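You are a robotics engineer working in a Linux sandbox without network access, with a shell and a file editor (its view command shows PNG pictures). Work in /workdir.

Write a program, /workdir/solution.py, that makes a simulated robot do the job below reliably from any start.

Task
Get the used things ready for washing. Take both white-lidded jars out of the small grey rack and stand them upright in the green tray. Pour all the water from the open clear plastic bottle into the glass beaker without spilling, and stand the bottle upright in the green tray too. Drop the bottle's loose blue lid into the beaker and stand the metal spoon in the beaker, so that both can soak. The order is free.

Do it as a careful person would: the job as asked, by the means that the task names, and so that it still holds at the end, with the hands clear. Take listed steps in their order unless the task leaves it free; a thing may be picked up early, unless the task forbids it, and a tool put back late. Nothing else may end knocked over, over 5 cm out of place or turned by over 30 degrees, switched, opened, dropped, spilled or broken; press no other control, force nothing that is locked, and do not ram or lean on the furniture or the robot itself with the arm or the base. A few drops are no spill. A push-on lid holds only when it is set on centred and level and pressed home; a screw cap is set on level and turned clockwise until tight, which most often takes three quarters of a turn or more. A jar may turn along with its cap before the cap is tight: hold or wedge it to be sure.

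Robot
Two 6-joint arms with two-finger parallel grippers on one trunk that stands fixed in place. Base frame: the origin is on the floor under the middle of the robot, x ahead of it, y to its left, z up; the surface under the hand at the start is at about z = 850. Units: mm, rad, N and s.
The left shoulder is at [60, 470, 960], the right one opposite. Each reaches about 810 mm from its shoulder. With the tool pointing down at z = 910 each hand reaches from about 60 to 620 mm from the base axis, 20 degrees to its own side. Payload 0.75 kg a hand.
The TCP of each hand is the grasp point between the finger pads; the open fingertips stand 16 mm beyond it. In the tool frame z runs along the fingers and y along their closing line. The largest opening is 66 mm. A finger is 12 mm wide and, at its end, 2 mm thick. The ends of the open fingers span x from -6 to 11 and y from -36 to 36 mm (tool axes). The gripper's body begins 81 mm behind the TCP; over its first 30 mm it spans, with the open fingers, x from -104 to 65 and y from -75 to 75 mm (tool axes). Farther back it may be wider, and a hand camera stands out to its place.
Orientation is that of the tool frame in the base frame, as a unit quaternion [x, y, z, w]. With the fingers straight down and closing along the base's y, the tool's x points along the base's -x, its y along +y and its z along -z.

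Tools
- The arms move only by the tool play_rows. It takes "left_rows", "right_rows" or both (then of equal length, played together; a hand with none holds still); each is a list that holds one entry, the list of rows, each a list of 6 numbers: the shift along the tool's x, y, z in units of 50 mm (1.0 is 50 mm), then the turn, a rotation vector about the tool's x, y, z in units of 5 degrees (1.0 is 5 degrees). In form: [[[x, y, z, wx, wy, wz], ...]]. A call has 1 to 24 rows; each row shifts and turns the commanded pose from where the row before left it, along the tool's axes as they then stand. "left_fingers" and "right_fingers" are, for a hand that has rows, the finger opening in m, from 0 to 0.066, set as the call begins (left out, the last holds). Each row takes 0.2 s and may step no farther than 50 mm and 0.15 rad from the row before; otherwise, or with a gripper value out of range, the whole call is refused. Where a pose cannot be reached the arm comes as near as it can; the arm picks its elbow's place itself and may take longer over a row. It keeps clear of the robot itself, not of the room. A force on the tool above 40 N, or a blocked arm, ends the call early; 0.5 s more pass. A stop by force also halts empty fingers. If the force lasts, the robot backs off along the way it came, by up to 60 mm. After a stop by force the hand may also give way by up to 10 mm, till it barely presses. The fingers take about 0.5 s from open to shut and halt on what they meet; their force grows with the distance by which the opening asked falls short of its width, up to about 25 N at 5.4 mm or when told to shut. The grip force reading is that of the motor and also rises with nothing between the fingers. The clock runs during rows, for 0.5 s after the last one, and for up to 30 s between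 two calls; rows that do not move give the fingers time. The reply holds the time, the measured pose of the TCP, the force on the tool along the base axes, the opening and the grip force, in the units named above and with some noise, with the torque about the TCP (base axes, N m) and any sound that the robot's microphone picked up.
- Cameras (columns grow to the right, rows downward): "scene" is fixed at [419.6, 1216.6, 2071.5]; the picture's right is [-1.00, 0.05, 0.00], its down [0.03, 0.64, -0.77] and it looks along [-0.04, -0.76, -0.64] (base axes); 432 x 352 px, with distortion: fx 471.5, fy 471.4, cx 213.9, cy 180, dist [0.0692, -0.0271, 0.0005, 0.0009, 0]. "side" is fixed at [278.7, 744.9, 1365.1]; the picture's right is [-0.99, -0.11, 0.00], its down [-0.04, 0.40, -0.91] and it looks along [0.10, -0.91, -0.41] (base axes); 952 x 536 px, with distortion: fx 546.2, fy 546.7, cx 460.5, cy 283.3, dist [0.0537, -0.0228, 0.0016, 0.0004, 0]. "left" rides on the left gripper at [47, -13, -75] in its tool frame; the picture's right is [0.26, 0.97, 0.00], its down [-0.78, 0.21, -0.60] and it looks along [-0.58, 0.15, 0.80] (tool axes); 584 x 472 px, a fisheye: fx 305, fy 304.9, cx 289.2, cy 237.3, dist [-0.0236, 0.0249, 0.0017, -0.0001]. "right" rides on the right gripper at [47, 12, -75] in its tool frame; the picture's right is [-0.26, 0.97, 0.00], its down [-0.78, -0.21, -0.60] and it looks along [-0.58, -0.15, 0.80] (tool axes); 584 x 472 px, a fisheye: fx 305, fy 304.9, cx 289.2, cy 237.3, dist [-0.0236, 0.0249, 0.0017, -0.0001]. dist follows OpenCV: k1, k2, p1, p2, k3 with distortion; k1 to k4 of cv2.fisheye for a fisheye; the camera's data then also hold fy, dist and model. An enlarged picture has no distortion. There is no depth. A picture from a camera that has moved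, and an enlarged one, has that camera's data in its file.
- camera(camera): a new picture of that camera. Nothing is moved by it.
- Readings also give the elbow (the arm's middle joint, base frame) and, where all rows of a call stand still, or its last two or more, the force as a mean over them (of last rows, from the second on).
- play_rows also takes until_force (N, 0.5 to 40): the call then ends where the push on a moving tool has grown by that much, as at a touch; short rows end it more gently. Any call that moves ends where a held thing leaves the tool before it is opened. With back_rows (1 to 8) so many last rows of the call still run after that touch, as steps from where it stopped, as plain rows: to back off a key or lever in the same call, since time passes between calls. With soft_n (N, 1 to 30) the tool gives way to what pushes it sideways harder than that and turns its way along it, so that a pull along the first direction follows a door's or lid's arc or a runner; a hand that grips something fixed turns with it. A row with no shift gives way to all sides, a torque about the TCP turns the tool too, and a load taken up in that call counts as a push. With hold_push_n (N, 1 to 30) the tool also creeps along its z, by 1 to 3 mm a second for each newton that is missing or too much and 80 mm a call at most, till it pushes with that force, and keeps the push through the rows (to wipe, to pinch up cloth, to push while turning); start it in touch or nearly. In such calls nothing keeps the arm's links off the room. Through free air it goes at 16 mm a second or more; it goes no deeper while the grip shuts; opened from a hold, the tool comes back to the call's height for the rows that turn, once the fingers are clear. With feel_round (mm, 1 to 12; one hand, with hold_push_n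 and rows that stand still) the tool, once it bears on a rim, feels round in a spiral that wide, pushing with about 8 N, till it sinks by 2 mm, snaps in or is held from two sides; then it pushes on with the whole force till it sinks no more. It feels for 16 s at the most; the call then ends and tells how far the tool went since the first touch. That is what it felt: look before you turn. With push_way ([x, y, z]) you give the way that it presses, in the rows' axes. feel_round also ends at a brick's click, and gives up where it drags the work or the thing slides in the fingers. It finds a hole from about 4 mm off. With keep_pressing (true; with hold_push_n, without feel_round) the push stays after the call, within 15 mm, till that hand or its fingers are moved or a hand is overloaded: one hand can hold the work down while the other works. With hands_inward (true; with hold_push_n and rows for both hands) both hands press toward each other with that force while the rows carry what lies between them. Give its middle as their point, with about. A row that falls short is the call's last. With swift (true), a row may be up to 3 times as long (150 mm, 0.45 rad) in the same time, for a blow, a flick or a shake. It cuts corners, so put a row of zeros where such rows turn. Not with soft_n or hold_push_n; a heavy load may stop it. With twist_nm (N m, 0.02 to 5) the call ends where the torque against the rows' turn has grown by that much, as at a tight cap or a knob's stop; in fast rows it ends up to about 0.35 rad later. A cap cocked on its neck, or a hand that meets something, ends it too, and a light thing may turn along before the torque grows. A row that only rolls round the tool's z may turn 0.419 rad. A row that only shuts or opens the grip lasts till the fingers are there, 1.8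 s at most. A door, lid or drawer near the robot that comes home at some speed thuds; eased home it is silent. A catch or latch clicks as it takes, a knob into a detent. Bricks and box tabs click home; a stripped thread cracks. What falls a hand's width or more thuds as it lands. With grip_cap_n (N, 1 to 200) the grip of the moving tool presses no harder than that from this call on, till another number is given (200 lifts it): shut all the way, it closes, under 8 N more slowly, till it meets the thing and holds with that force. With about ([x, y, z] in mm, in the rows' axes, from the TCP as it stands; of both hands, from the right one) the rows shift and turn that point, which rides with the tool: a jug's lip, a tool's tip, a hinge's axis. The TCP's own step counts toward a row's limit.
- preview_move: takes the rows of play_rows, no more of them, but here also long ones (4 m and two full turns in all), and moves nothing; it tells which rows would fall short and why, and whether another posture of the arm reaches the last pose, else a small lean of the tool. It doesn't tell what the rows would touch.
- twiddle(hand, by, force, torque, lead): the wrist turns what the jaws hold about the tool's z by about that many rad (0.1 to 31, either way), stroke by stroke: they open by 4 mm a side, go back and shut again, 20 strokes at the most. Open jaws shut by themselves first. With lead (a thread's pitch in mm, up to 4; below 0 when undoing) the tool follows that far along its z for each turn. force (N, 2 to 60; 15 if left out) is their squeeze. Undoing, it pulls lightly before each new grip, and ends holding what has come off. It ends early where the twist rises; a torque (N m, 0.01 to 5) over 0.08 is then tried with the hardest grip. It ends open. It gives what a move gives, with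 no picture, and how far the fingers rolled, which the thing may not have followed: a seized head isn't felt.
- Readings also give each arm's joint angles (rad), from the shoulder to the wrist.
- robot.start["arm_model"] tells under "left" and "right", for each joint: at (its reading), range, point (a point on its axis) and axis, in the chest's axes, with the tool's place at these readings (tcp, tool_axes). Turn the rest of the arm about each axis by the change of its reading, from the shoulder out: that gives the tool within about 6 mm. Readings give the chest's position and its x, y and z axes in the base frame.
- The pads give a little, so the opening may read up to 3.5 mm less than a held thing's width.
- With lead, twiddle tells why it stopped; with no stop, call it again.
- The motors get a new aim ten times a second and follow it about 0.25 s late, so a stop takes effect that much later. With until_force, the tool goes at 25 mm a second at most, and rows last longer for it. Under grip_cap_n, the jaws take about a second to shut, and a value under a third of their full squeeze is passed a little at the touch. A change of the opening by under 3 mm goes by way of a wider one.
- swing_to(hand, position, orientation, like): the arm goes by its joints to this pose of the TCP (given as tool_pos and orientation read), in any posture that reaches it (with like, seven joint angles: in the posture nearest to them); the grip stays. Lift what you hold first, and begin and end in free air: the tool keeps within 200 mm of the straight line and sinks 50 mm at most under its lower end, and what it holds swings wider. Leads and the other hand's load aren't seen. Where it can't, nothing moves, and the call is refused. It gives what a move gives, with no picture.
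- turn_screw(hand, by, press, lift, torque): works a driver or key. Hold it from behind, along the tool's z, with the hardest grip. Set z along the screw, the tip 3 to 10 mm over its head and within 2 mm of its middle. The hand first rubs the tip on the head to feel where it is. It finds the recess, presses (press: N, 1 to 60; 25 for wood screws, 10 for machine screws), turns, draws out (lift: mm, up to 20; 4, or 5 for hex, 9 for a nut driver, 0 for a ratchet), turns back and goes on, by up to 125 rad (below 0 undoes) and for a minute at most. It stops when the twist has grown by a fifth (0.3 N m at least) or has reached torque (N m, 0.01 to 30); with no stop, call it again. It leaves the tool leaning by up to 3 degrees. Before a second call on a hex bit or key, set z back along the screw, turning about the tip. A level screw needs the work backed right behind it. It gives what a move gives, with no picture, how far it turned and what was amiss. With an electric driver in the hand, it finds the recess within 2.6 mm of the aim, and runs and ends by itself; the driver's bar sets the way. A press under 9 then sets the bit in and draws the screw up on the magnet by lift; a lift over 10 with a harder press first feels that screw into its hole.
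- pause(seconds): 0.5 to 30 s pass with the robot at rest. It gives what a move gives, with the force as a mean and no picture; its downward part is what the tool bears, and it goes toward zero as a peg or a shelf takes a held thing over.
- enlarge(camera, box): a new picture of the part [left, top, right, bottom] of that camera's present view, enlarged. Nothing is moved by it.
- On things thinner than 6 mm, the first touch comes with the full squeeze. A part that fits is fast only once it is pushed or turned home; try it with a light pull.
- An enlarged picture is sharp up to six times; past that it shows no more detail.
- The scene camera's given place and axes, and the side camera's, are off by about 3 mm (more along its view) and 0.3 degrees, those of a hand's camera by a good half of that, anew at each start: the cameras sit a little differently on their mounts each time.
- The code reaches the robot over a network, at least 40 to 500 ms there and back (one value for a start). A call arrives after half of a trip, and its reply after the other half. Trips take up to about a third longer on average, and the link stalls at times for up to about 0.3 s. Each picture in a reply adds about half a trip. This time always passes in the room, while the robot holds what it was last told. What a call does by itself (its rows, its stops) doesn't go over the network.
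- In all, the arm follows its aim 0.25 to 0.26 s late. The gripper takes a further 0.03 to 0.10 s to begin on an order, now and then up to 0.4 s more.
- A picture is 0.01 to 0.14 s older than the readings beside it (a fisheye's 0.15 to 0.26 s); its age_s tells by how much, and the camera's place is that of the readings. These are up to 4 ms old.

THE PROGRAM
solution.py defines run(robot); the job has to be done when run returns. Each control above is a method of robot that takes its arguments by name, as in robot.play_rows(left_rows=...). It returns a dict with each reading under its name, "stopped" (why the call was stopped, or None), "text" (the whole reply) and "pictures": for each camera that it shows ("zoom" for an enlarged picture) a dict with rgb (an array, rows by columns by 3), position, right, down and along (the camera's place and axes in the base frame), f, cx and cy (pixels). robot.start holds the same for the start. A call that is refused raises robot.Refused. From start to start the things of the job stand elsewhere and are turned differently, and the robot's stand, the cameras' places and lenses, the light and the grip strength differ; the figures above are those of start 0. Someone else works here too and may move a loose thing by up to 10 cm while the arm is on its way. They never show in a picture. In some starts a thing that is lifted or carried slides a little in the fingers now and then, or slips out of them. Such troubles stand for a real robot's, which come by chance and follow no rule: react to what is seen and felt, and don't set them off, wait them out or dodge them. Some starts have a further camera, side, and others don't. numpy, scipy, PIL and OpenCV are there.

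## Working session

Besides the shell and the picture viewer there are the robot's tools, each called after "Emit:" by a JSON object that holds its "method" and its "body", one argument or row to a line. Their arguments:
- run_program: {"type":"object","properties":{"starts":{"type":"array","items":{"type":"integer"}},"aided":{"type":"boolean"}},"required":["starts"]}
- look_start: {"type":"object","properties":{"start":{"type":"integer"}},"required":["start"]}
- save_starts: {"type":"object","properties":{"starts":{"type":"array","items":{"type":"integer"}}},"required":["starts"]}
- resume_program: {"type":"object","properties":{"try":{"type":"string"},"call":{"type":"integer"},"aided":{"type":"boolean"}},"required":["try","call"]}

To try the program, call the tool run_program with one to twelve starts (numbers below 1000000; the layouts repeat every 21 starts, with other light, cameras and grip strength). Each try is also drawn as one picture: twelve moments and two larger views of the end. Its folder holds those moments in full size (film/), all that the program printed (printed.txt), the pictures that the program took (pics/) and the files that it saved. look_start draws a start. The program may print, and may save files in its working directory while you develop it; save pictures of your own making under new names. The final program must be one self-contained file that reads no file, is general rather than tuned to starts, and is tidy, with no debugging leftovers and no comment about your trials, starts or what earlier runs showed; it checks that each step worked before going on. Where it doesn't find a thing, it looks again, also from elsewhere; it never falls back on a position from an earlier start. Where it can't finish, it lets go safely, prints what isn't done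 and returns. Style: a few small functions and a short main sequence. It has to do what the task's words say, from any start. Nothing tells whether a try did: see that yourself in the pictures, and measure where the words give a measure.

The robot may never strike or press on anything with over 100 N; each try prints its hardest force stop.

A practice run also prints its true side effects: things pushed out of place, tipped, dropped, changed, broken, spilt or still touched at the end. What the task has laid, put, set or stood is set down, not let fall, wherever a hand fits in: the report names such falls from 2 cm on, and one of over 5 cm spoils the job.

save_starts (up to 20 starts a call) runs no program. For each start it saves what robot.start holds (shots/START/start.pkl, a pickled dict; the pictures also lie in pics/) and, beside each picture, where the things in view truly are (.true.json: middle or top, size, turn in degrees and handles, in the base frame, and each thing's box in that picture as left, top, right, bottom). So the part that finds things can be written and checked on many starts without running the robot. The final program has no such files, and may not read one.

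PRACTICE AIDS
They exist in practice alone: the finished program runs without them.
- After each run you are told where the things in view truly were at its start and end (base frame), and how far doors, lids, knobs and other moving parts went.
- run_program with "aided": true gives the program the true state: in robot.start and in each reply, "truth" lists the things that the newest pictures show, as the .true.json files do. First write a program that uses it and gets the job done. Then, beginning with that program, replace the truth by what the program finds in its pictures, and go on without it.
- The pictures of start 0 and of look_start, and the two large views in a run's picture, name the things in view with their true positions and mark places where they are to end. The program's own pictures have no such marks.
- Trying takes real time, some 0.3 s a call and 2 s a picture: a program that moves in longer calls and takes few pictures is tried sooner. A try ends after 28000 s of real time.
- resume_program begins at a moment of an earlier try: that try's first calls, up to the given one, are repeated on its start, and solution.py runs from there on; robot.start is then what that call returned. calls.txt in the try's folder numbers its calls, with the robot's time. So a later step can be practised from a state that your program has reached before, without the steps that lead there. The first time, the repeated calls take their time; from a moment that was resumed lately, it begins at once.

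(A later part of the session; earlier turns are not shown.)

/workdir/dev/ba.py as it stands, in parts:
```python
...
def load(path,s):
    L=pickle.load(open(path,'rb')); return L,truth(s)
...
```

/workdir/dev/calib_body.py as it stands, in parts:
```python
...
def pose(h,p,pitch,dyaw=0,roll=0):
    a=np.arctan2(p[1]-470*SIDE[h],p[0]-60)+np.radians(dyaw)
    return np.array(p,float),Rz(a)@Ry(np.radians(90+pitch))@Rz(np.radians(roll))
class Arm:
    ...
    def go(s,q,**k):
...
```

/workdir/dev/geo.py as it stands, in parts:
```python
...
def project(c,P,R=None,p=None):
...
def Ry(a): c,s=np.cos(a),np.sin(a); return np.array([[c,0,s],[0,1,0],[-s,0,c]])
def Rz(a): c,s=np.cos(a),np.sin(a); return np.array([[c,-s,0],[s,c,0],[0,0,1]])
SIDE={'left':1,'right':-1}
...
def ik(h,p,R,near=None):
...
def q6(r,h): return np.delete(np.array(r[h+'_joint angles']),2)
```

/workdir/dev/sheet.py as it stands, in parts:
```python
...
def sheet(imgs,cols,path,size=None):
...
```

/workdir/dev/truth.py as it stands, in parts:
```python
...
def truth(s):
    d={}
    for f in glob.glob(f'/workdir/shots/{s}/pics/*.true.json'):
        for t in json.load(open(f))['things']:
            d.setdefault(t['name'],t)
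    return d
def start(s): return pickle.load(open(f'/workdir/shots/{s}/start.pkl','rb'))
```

```bash
cd /workdir/dev; cat > errfit.py <<'E'
from geo import *; import pickle
np.set_printoptions(suppress=True,linewidth=200,precision=1)
def frames(h,q):
    s=-SIDE[h]; A=Rz(s*q[0]); S=np.array([60,470*SIDE[h],960.]); U=A@Ry(q[1])
    E=S+U@[59.6,0,300]; B=A@Ry(q[1]+q[2]); W=E+B@[0,0,300.]; C=B@Rz(s*q[3]); D=C@Ry(q[4]); R=D@Rz(s*q[5])
    return [(S,np.eye(3)),(S,A),(E,U),(W,B),(W,C),(W,D),(W+R[:,2]*199.8,R)]
def tw(o,ax,t): return np.r_[np.cross(ax,t-o)/57.3,ax]
def basis(h,q,kind):
    F=frames(h,q); t=F[-1][0]; C=[]
    J=[tw(F[0][0],F[1][1][:,2],t),tw(F[1][0],F[1][1][:,1],t),tw(F[2][0],F[2][1][:,1],t),tw(F[3][0],F[3][1][:,2],t),tw(F[4][0],F[4][1][:,1],t),tw(F[5][0],F[5][1][:,2],t)]
    if 'j' in kind: C+=[j*3 for j in J]
    if 'J' in kind: C+=[np.r_[0,0,0,j[3:]]*3 for j in J]
    if 'P' in kind: C+=[np.r_[j[:3],0,0,0]*1 for j in J]
    if 't' in kind: C+=[np.r_[F[-1][1][:,i],0,0,0]*2 for i in range(3)]+[np.r_[0,0,0,F[-1][1][:,i]]*.2 for i in range(3)]
    if 'b' in kind: C+=[np.r_[np.eye(3)[i],0,0,0]*20 for i in range(3)]
    if 'B' in kind: C+=[tw(F[0][0],np.eye(3)[i],t)*1 for i in range(3)]
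    if 'g' in kind: C+=[J[1]*np.hypot(*(t-F[0][0])[:2])/400, J[2]*np.hypot(*(t-F[2][0])[:2])/400]
    if 's' in kind: C+=[j*3*np.sin(a) for j,a in zip(J,q)]+[j*3*np.cos(a) for j,a in zip(J,q)]
    if 'f' in kind:
        for o,R in F[:-1]: C+=[np.r_[R[:,i],0,0,0]*5 for i in range(3)]+[tw(o,R[:,i],t)*1 for i in range(3)]
    return np.array(C).T
W=np.array([1,1,1,4,4,4.])/1.2
if __name__=='__main__':
  for s in [0,5]:
    L=pickle.load(open(f'ba{s}.pkl','rb'))
    for h in SIDE:
        E=[e for e in L if e['h']==h and np.abs(e['err'][:3]).max()<20]
        y=np.array([e['err'] for e in E])
        print(s,h)
        for kind in ['jt','jtb','jtbB','jtbg','jtbs','jtbf','JPt','JPtb']:
            A=np.array([basis(h,q6(e['r'],h),kind) for e in E]); Aw=(A*W[:,None]).reshape(-1,A.shape[2]); yw=(y*W).ravel()
            x=np.linalg.solve(Aw.T@Aw+np.eye(Aw.shape[1]),Aw.T@yw); r=y-A@x
            print('  ',kind,'rms pos %.1f rot %.2f'%(np.sqrt((r[:,:3]**2).mean()),np.sqrt((r[:,3:]**2).mean())),(x[:6]*3),x[6:15] if kind in('jtb','JPt') else '')
        print(np.array([np.linalg.solve(basis(h,q6(e['r'],h),'j')/3,e['err']) for e in E]).T)
E
python3 errfit.py
```

```text
0 left
   jt rms pos 1.6 rot 0.29 [ 2.6 -0.6  0.5 -6.3 -0.3 -1.4] 
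   jtb rms pos 1.2 rot 0.19 [ 1.3  0.5  0.2 -6.1 -1.2 -2.6] [ 0.2  0.3 -1.7 -0.1  0.3 -0.1  0.1  0.6  0.4]
   jtbB rms pos 1.0 rot 0.16 [ 1.5  0.6  0.  -5.2 -1.1 -2.3] 
   jtbg rms pos 1.0 rot 0.19 [ 1.4 -0.2 -0.  -6.1 -1.3 -2.6] 
   jtbs rms pos 1.0 rot 0.13 [ 0.8  1.6 -0.7 -3.1  0.6 -2.3] 
   jtbf rms pos 0.9 rot 0.15 [ 1.2  0.3 -0.2 -4.4 -0.4 -2.2] 
   JPt rms pos 1.2 rot 0.18 [ 1.4 -0.1 -0.1 -6.1 -0.4 -2.6] [ 1.6 -0.1 -0.4 -3.3  1.  -0.  -0.1  0.2 -2.3]
   JPtb rms pos 1.1 rot 0.18 [ 1.4 -0.1 -0.1 -6.1 -0.4 -2.6] 
[[ 3.2  3.3  3.   3.2  3.5  3.   2.8  2.8  2.6  2.7  2.9]
 [-0.7 -1.  -1.  -0.9 -1.5 -1.1 -1.3 -0.8 -1.6 -0.9  0.1]
 [-0.3 -0.5  0.4  0.1  0.   0.6  1.1  0.3  1.6  0.5 -2. ]
 [-6.1 -6.5 -6.  -6.5 -7.7 -6.7 -7.5 -6.9 -6.8 -6.5 -6.1]
 [ 0.5  1.1 -0.1  0.4  1.3 -0.1  0.2 -0.3 -1.1  0.2  1.6]
 [-1.  -0.6 -1.  -0.5  0.5 -0.9 -0.3 -0.9 -1.3 -1.1 -1.4]]
0 right
   jt rms pos 1.3 rot 0.16 [ 1.2  2.  -2.2 -3.4  1.4  0.3] 
   jtb rms pos 1.1 rot 0.14 [ 0.9  1.3 -0.8 -3.3  0.8 -0. ] [-1.1  0.9 -0.6 -0.1 -0.2 -0.  -0.   0.2  0.2]
   jtbB rms pos 1.1 rot 0.14 [ 0.9  1.4 -0.6 -3.1  0.8  0.1] 
   jtbg rms pos 0.6 rot 0.13 [ 1.1  3.3 -1.4 -3.4  0.7  0.1] 
   jtbs rms pos 0.5 rot 0.11 [ 0.7  0.3  1.  -1.8 -0.6  0.1] 
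   jtbf rms pos 0.4 rot 0.11 [ 0.6  0.7 -0.6 -2.5  1.1  0.1] 
   JPt rms pos 0.8 rot 0.11 [ 1.2  0.1  0.1 -3.4  1.2  0.2] [ 0.8  0.8 -0.3 -2.1 -0.8  0.  -1.1  1.  -0.6]
   JPtb rms pos 0.8 rot 0.11 [ 1.2  0.1  0.1 -3.4  1.2  0.2] 
[[ 1.5  1.7  1.5  1.3  1.5  1.2  1.2  1.1  1.6]
 [ 3.9  2.2  1.7  2.   1.5  1.2  2.   2.   4. ]
 [-5.7 -3.1 -2.5 -3.2 -2.2 -1.5 -3.6 -3.2 -5.6]
 [-3.4 -3.7 -3.4 -3.2 -3.7 -3.4 -3.3 -3.5 -3.6]
 [ 3.   2.3  2.2  2.4  2.1  1.5  3.   2.8  3. ]
 [ 0.5  0.6  0.5  0.   0.7  0.4 -0.1 -0.1  0.6]]
5 left
   jt rms pos 2.1 rot 0.35 [-0.2  1.2 -1.   1.2 -0.1  0.4] 
   jtb rms pos 2.0 rot 0.29 [-1.2  1.1 -0.4  1.4 -0.5 -0.6] [-0.   0.6 -1.6  1.1  0.1 -0.   0.4  0.3  0.1]
   jtbB rms pos 1.1 rot 0.19 [-0.8  0.2 -0.5  2.8 -0.6 -0.1] 
   jtbg rms pos 1.7 rot 0.31 [-1.1 -0.8 -0.1  1.4 -0.6 -0.4] 
   jtbs rms pos 1.3 rot 0.26 [ 0.2  4.5 -3.7  0.6  0.9  0.2] 
   jtbf rms pos 0.7 rot 0.17 [-1.3  0.9 -0.8  2.4 -0.7 -0.1] 
   JPt rms pos 1.6 rot 0.27 [-1.2  0.3  0.3  1.3 -0.7 -0.5] [-0.9  1.8 -1.7  3.3  1.1 -0.  -0.2  0.9 -1.7]
   JPtb rms pos 1.3 rot 0.27 [-1.2  0.3  0.3  1.3 -0.7 -0.5] 
[[ 1.4  0.3  0.2  0.5  0.9  0.4  0.3 -0.  -0.1 -0.3 -0.3  0.9]
 [ 1.8  0.9  1.1  1.   0.9  0.9  1.   1.2  1.2  0.2  0.9  2.4]
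 [-3.3 -1.1 -1.2 -1.  -1.  -1.  -0.9 -1.1 -1.2  0.5 -0.1 -4.4]
 [ 0.4  1.1  1.2  0.5 -0.9 -3.9  0.5  0.2  0.9  0.8  1.2  0.7]
 [ 1.7  0.2  0.1  0.5  0.3  0.4  0.   0.4 -0.  -1.4 -0.6  2.3]
 [ 1.3  0.9  0.8  1.7  3.3  5.9  1.3  1.2  0.7  0.3  0.5  1. ]]
5 right
   jt rms pos 2.0 rot 0.34 [-1.6  0.7 -1.4  4.2  0.2 -5.1] 
   jtb rms pos 1.2 rot 0.27 [-0.2 -1.1  1.6  3.9 -0.9 -3.8] [ 0.  -0.5 -2.5 -2.  -0.3 -0.1  0.8 -0.1  0.1]
   jtbB rms pos 0.7 rot 0.09 [-0.5 -1.  -0.1  2.7 -0.9 -4.3] 
   jtbg rms pos 1.1 rot 0.25 [-0.2 -1.1  0.6  3.9 -0.9 -3.8] 
   jtbs rms pos 0.9 rot 0.19 [ 0.4  0.6 -1.   2.2 -2.  -4.1] 
   jtbf rms pos 0.4 rot 0.09 [-0.1 -0.4  0.2  2.1 -0.7 -3.9] 
   JPt rms pos 1.4 rot 0.25 [-0.5  0.2  0.2  4.1 -0.8 -4.1] [-0.5  0.7 -1.3  0.5  0.1  0.  -0.1 -0.9 -2.5]
   JPtb rms pos 1.0 rot 0.25 [-0.5  0.2  0.2  4.1 -0.8 -4.1] 
[[-2.9 -2.6 -2.4 -1.9 -2.3 -1.9 -1.8 -1.5 -1.9 -1.6 -2.8]
 [ 1.6  0.8  0.1  0.6 -0.   0.3  0.7  0.5 -0.4 -0.3  1.7]
 [-3.9 -3.1 -2.1 -1.8 -1.1 -1.1 -2.2 -2.2 -0.5 -0.6 -4.1]
 [ 4.8  5.2  5.1  4.6  7.1  5.2  4.9  4.2  5.5  5.1  4.7]
 [ 1.7  1.7  0.8  0.9  0.7  0.3  1.6  1.8 -0.   0.1  1.8]
 [-5.9 -5.6 -5.7 -6.  -8.7 -6.  -5.5 -4.9 -6.3 -5.9 -5.9]]
```

```bash
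cd /workdir; sed -n '1,/^def run/p' dev/calib_body.py | head -n -1 > dev/arm0.py; cat > dev/shape_body.py <<'E'
def zoom(robot,cam,P,w):
    sc=robot.start['pictures'][cam]; u,v=project(sc,P); H,W=sc['rgb'].shape[:2]; h=w*H/W
    u=np.clip(u,w,W-w); v=np.clip(v,h,H-h)
    return robot.enlarge(camera=cam,box=[int(u-w),int(v-h),int(u+w),int(v+h)])['pictures']['zoom']
def run(robot):
    tr={t['name']:t for t in robot.start['truth']}
    A={h:Arm(robot,h) for h in SIDE}; out={}
    for h in SIDE: A[h].go(ik(h,*pose(h,[280,470*SIDE[h],1160],90)))
    for h in SIDE: A[h].go(ik(h,*pose(h,[110,720*SIDE[h],1060],90)))
    for n in ['rinse water bottle','lab beaker','slurry jar','sample jar','water bottle lid','powder spoon']:
        out[n]=zoom(robot,'side',tr[n]['centre'],85)
    out['tray']=zoom(robot,'side',tr['jar tray']['top'],150)
    out['side']=robot.camera(camera='side')['pictures']['side']
    out['scene']=robot.camera(camera='scene')['pictures']['scene']
    for i,b in enumerate([[100,100,244,217],[220,100,364,217],[100,200,244,317],[220,200,364,317]]):
        out['tile%d'%i]=robot.enlarge(camera='scene',box=b)['pictures']['zoom']
    h='left'; A[h].go(ik(h,*pose(h,[280,470,1160],90)))
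    sc=robot.start['pictures']['side']
    for i,dy in enumerate([0,90]):
        p=np.array([400,170,1020.]); d=p-sc['position']; R=Rz(np.arctan2(d[1],d[0])+np.radians(dy))@Ry(np.pi)
        r=A[h].go(ik(h,p,R,A[h].q)); out['hand%d'%i]=(r,zoom(robot,'side',p+[0,0,100],220))
    t=tr['powder spoon']; A[h].go(ik(h,*pose(h,[280,470,1160],90)))
    h='right'; A[h].go(ik(h,*pose(h,[280,-470,1160],90)))
    r=A[h].go(ik(h,*pose(h,np.array(t['centre'])+[0,0,110],100)));out['spoon']=(r,robot.camera(camera=h)['pictures'][h])
    pickle.dump(out,open('log.pkl','wb'))
E
cat dev/geo.py dev/arm0.py dev/shape_body.py > solution.py
```

```text
(no output)
```

Emit:
{"method": "run_program", "body": {
  "starts": [13],
  "aided": true
}}

```text
start 13: the program ran to its end; ended at 38 s after 27 calls; force stops 0; side effects: none; picture: runs/005_start13/film.png
truly, at the start (base frame, mm): rinse water bottle middle [507.0, -163.0, 897.0], turned 24.0 degrees; lab beaker middle [428.0, -21.0, 897.0], turned 41.0 degrees; jar tray top [607.0, -8.0, 854.0], turned 87.0 degrees; slurry jar middle [401.0, 230.0, 878.0], turned -90.0 degrees; sample jar middle [401.0, 150.0, 878.0], turned -50.0 degrees; water bottle lid middle [320.0, 90.0, 855.0], turned -90.0 degrees; powder spoon middle [308.0, -261.0, 857.0], turned 87.0 degrees; ethanol pump middle [595.0, 500.0, 1046.0], slid to -0.0 (shut 0.0, open 20.0); jar lid middle [401.0, 230.0, 901.0], turned -90.0 degrees; ethanol dispenser middle [571.0, 500.0, 936.0], turned -90.0 degrees; jar lid middle [401.0, 150.0, 901.0], turned -50.0 degrees; back button middle [602.0, -325.0, 1018.0], slid to -0.0 (shut 0.0, open 4.0); ball pot middle [600.0, 395.0, 880.0], turned -90.0 degrees
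truly, at the end (base frame, mm): rinse water bottle middle [507.0, -163.0, 897.0], turned 24.0 degrees; lab beaker middle [428.0, -21.0, 897.0], turned 41.0 degrees; jar tray top [607.0, -8.0, 854.0], turned 87.0 degrees; slurry jar middle [401.0, 230.0, 878.0], turned -90.0 degrees; sample jar middle [401.0, 150.0, 878.0], turned -50.0 degrees; water bottle lid middle [320.0, 90.0, 855.0], turned -90.0 degrees; powder spoon middle [308.0, -261.0, 857.0], turned 87.0 degrees; back button middle [602.0, -325.0, 1018.0], slid to -0.0 (shut 0.0, open 4.0); crucible middle [533.0, -445.0, 872.0], turned -90.0 degrees; next button middle [602.0, -380.0, 1018.0], slid to -0.0 (shut 0.0, open 4.0); firing tray middle [535.0, -470.0, 857.0], turned -92.0 degrees; ethanol pump middle [595.0, 500.0, 1046.0], slid to -0.0 (shut 0.0, open 20.0); crucible middle [533.0, -490.0, 872.0], turned -53.0 degrees; cell light switch middle [597.0, -435.0, 1016.0], turned to 90.0 degrees (shut 0.0, open 90.0); jar lid middle [401.0, 230.0, 901.0], turned -90.0 degrees; cell power switch middle [598.0, -490.0, 1016.0], turned to 90.0 degrees (shut 0.0, open 90.0)
truly, parts that move: ethanol pump slides from 0 (shut) to 20 (open) mm: -0 at the start, -0 to -0 on the way, -0 at the end; back button slides from 0 (shut) to 4 (open) mm: -0 at the start, -0 to -0 on the way, -0 at the end; emergency stop button slides from 0 (shut) to 8 (open) mm: 0 at the start, 0 to 0 on the way, 0 at the end; cell power switch turns from 0 (shut) to 90 (open) degrees: 90 at the start, 90 to 90 on the way, 90 at the end; cell light switch turns from 0 (shut) to 90 (open) degrees: 90 at the start, 90 to 90 on the way, 90 at the end; mixer hood turns from 0 (shut) to 80 (open) degrees: -0 at the start, -0 to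 -0 on the way, -0 at the end; next button slides from 0 (shut) to 4 (open) mm: -0 at the start, -0 to -0 on the way, -0 at the end; mixer start button slides from 0 (shut) to 4 (open) mm: -0 at the start, -0 to -0 on the way, -0 at the end
left 1.0 None dq [0.007, 0.014, -0.002, 0.0, 0.004, 0.003] dp [2.2, -1.5, -2.1]
right 3.9 None dq [-0.017, 0.012, 0.007, 0.016, -0.003, -0.014] dp [2.3, -1.0, -4.5]
left 6.7 None dq [-0.006, 0.002, -0.013, 0.009, 0.007, -0.012] dp [0.6, 1.1, 3.1]
right 9.6 None dq [-0.011, 0.012, 0.008, 0.01, -0.003, -0.014] dp [-0.6, -0.2, -5.5]
left 15.3 None dq [-0.01, 0.016, 0.009, 0.0, -0.001, -0.005] dp [2.0, 2.2, -5.3]
left 18.6 None dq [0.0, -0.002, 0.005, -0.005, 0.012, -0.006] dp [-1.8, 3.4, -1.2]
left 27.1 None dq [0.003, 0.007, 0.001, -0.01, 0.0, 0.006] dp [0.5, 0.8, -3.3]
left 32.8 None dq [0.003, 0.017, -0.007, 0.0, -0.004, -0.005] dp [5.3, -0.9, -1.7]
right 35.6 None dq [-0.028, 0.01, 0.017, 0.017, -0.003, -0.017] dp [0.7, -2.7, -7.1]
right 37.9 None dq [-0.005, -0.013, -0.01, 0.009, 0.008, -0.005] dp [1.1, 0.4, 6.6]
```

```bash
cd /workdir/dev; cat > shapes.py <<'E'
from geo import *; from truth import *; from sheet import sheet
import pickle
O=pickle.load(open('../runs/005_start13/log.pkl','rb')); T=truth(13)
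def board(c,o,u,v,ur,vr,k,step=10,gamma=1):
    a=np.arange(ur[0],ur[1],1/k); b=np.arange(vr[1],vr[0],-1/k); A,B=np.meshgrid(a,b)
    uv=project(c,np.array(o,float)+A[...,None]*u+B[...,None]*v).astype(np.float32)
    im=cv2.remap(c['rgb'],uv[...,0],uv[...,1],cv2.INTER_CUBIC); im=(255*(im/255.)**gamma).astype(np.uint8); g=im.copy()
    for x in range(int(np.ceil(ur[0]/step))*step,ur[1],step):
        X=int((x-ur[0])*k); cv2.line(g,(X,0),(X,im.shape[0]),(255,0,0),1); cv2.putText(im,str(x),(X-8,10),0,0.33,(255,0,0))
    for y in range(int(np.ceil(vr[0]/step))*step,vr[1],step):
        Y=int((vr[1]-y)*k); cv2.line(g,(0,Y),(im.shape[1],Y),(255,0,0),1); cv2.putText(im,str(y),(0,Y+3),0,0.33,(255,0,0))
    return cv2.addWeighted(im,0.8,g,0.2,0)
Z=np.array([0,0,1.])
if __name__=='__main__':
    ims=[]
    for n in ['rinse water bottle','lab beaker','slurry jar']:
        c=O[n]; o=np.array(T[n]['centre']); o[2]=850; d=o-c['position']; print(np.degrees(np.arctan2(d[2],np.hypot(*d[:2])))); d[2]=0; d/=np.linalg.norm(d)
        ims.append(board(c,o,np.cross(d,Z),Z,(-50,50),(-25,120),5))
    n='powder spoon'; a=np.radians(T[n]['yaw']); u=np.array([np.cos(a),np.sin(a),0]); 
    ims.append(board(O['spoon'][1],T[n]['centre'],np.cross(u,Z),u,(-60,60),(-90,90),4))
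    sheet(ims,4,'o1.png')
    ims=[]
    for i in (0,1):
        r,c=O['hand%d'%i]; R=Rot.from_quat(r['left_orientation']).as_matrix()
        ims.append(board(c,r['left_tool_pos'],R[:,1-i],-R[:,2],(-130,130),(-30,240),3,20,0.6))
    sheet(ims,2,'o2.png')
E
python3 shapes.py
```

```text
-38.98050552233799
-34.07963457984706
-27.166183964136064
```

View /workdir/dev/o1.png

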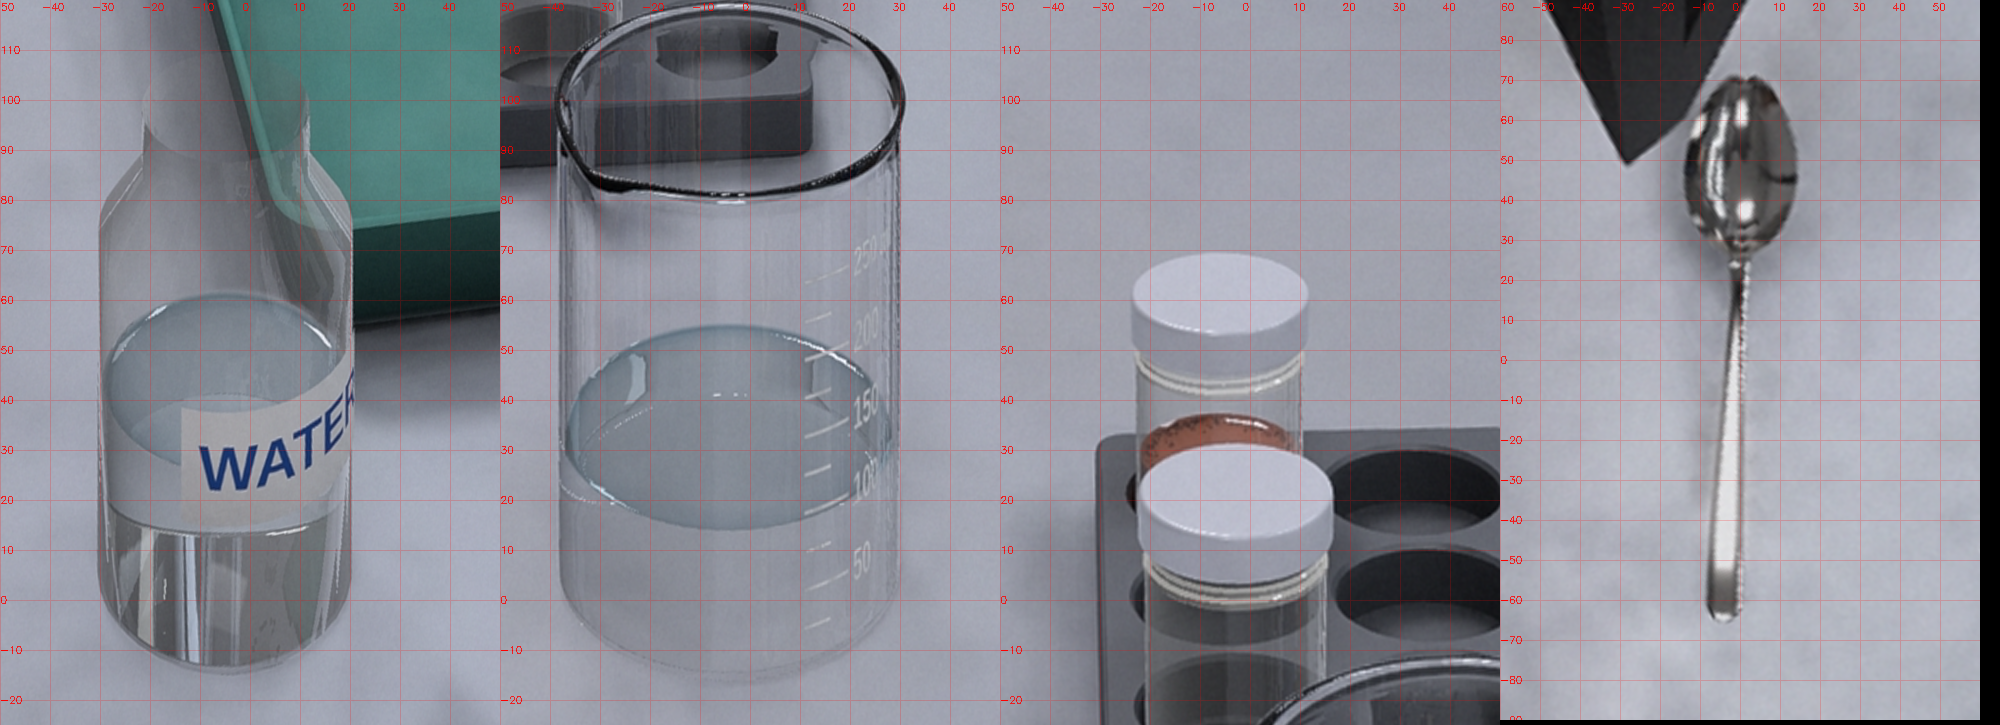

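View /workdir/dev/o2.png

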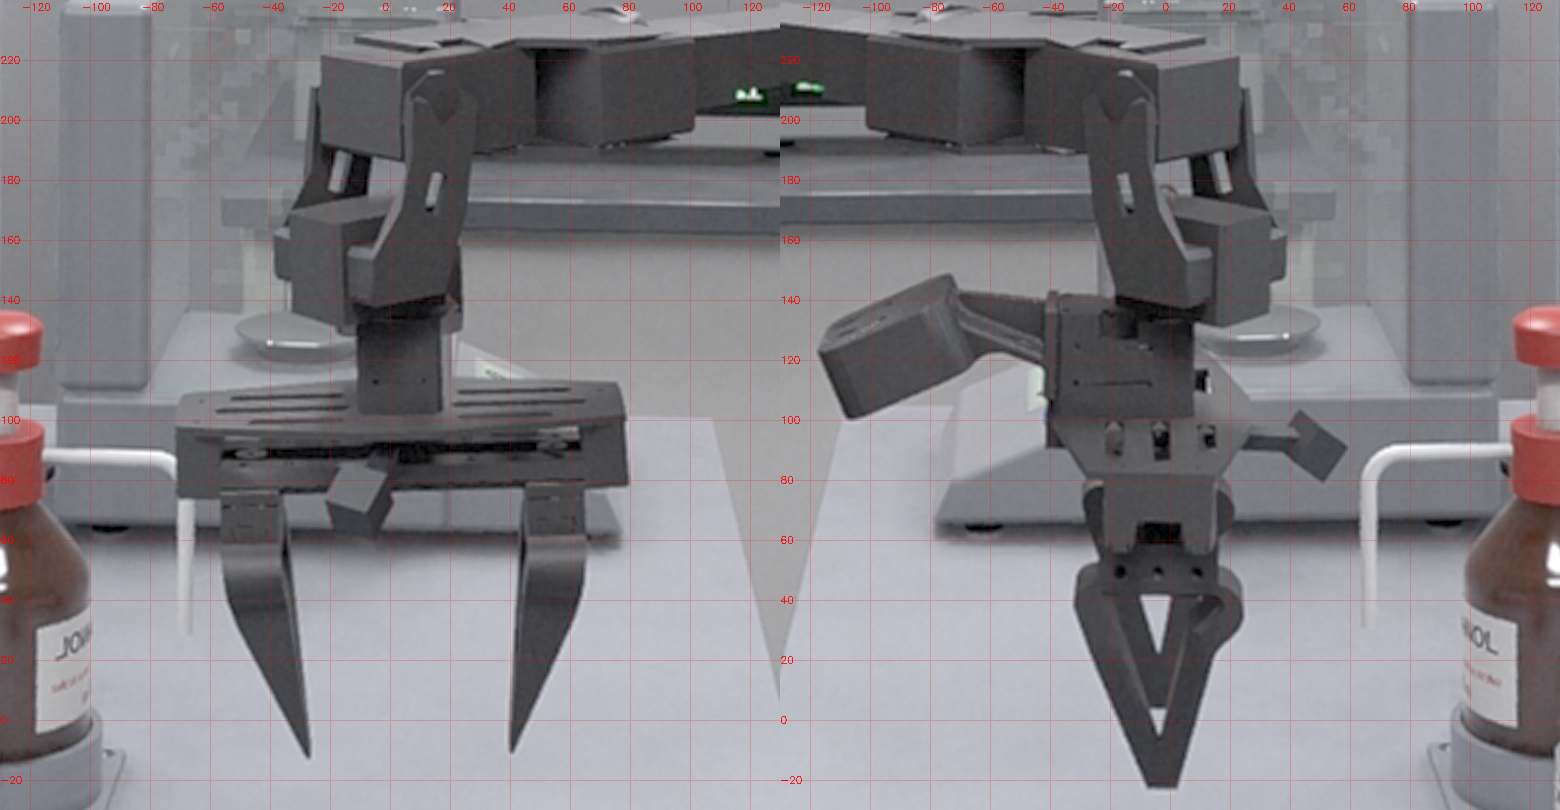

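```bash
cd /workdir/dev; python3 - <<'E'
from geo import *; import pickle
import numpy as np
np.set_printoptions(suppress=True,linewidth=200,precision=3)
rows=[]
for s in [0,5]:
    L=pickle.load(open(f'../runs/004_start{s}/log.pkl','rb'))
    for a,b in zip(L,L[1:]):
        if a['h']!=b['h']: continue
        q=b['q']; rows.append((s,b['h'],q,q-a['q'],q6(b['r'],b['h'])-q))
for j in range(6):
    print('joint',j)
    for sg in (1,-1):
        R=[(s,h,q,d,e) for s,h,q,d,e in rows if d[j]*sg>0.06]
        def tq(q):
            re=305.9*np.sin(q[1]+.196); rw=300*np.sin(q[1]+q[2]); rt=200*np.sin(q[1]+q[2]+q[4])
            return (re*1.4+rw*1.0+rt*.35)/500 if j<=1 else (rw+rt*.35)/300 if j==2 else rt/200
        print(' dir',sg,' '.join('%d%s(%.2f,%.0f)'%(s,h[0],tq(q),e[j]*1000) for s,h,q,d,e in sorted(R,key=lambda r:tq(r[2]))))
E
```

```text
joint 0
 dir 1 0l(0.78,-1) 5l(0.90,-2) 5r(0.90,-4) 0r(1.02,5) 5r(1.06,-5) 5r(1.11,-1) 5r(1.14,-5) 0r(1.16,-0) 0r(1.24,-1)
 dir -1 0l(0.83,-0) 5r(0.91,4) 5l(0.92,-1) 0r(1.00,4) 0l(1.02,-2) 5l(1.10,-3)
joint 1
 dir 1 0l(0.96,-11) 5l(1.05,-14) 5r(1.10,-5) 0l(1.12,-6) 5r(1.14,-15) 5l(1.20,-11) 0r(1.24,-3)
 dir -1 0l(0.52,15) 5l(0.61,10) 5r(0.72,24) 0l(0.78,26) 0r(0.81,24) 5l(0.90,21) 5r(0.91,21) 0r(1.00,35) 0l(1.05,28) 5r(1.06,35) 5l(1.10,32) 0r(1.16,42)
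joint 2
 dir 1 5l(1.00,-12) 0l(1.00,1) 0l(1.03,-5) 5l(1.04,-8) 5l(1.04,-8) 0l(1.05,-7) 5l(1.07,0) 0l(1.07,-2) 5r(1.08,6) 0r(1.08,-9) 5r(1.10,-8) 0r(1.11,-4) 0l(1.11,0) 5l(1.11,-14) 0r(1.14,-13) 5r(1.15,-14)
 dir -1 0r(0.89,6) 5l(0.93,8) 5r(0.93,8) 0l(0.95,1) 5r(0.99,-11) 5l(1.09,7) 0l(1.10,12) 0l(1.10,15) 5l(1.10,15) 0r(1.13,16) 5r(1.13,15) 5l(1.14,6)
joint 3
 dir 1 0r(0.00,-10) 5r(0.00,0) 5r(0.16,-5) 5r(0.34,0) 0l(0.49,6) 5l(0.49,6) 5r(0.63,5) 0r(0.63,-17)
 dir -1 0l(0.00,5) 5l(0.00,0) 5r(0.15,-0) 0l(0.41,12) 5l(0.41,7) 5r(0.63,9) 0r(0.63,-6)
joint 4
 dir 1 0l(0.00,-3) 0r(0.00,1) 5l(0.00,-0) 5r(0.00,3) 0l(0.41,-9) 5l(0.41,-3) 0l(0.42,-7) 5l(0.42,-5) 0r(0.57,-3) 5r(0.57,5)
 dir -1 0l(0.00,-1) 5l(0.00,10) 5r(0.16,18) 0l(0.17,6) 5l(0.17,5) 0r(0.34,10) 5r(0.34,2) 0l(0.49,3) 5l(0.49,12) 0l(0.50,1) 5l(0.50,5) 0r(0.63,2) 0l(0.64,5) 0r(0.64,9) 5l(0.64,12) 5r(0.64,12) 0l(0.71,17) 5l(0.71,10)
joint 5
 dir 1 0l(0.00,-6) 5l(0.00,-13) 5r(0.15,-2) 0l(0.17,-10) 5l(0.17,-5) 0l(0.49,-6) 5l(0.49,-8) 5r(0.63,-8) 5r(0.63,-7) 0r(0.63,-1) 0r(0.63,-7)
 dir -1 0l(0.00,0) 0l(0.00,5) 0r(0.00,9) 5l(0.00,5) 5l(0.00,5) 5r(0.00,-0) 5r(0.16,13) 5r(0.34,9) 0l(0.41,3) 5l(0.41,4) 0l(0.49,-0) 5l(0.49,1) 5r(0.63,8) 5r(0.63,-1) 0r(0.63,3) 0r(0.63,10)
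```

```bash
cd /workdir/dev; python3 - <<'E'
from shapes import *
for k in O:
    if k.startswith('tile'): c=O[k]; print(c['f'],c['cx'],c['cy'],c['rgb'].shape,c['rgb'].mean())
W,H=900,720; out=np.zeros((H,W,3),np.uint8); c0=O['tile0']
for i in range(4):
    c=O['tile%d'%i]; s=c0['f']/c['f']; M=np.array([[s,0,c0['cx']-s*c['cx']],[0,s,c0['cy']-s*c['cy']]])
    cv2.warpAffine(c['rgb'],M,(W,H),out,cv2.INTER_LINEAR,cv2.BORDER_TRANSPARENT)
t=T['jar tray']; a=np.radians(t['yaw']); u=np.array([np.cos(a),np.sin(a),0])
b=board(O['tray'],[*t['top'][:2],874],np.cross(u,Z),u,(-100,100),(-130,130),2.7)
sheet([out,b],2,'o1.png')
E
```

```text
1410.3 340.7 238.7 (349, 432, 3) 152.65014459301707
1409.2 -15.8 238.8 (349, 432, 3) 91.62234028441048
1418.1 341.3 -60.1 (349, 432, 3) 146.7963051399059
1415.2 -16.6 -59.5 (349, 432, 3) 78.6408543811242
```

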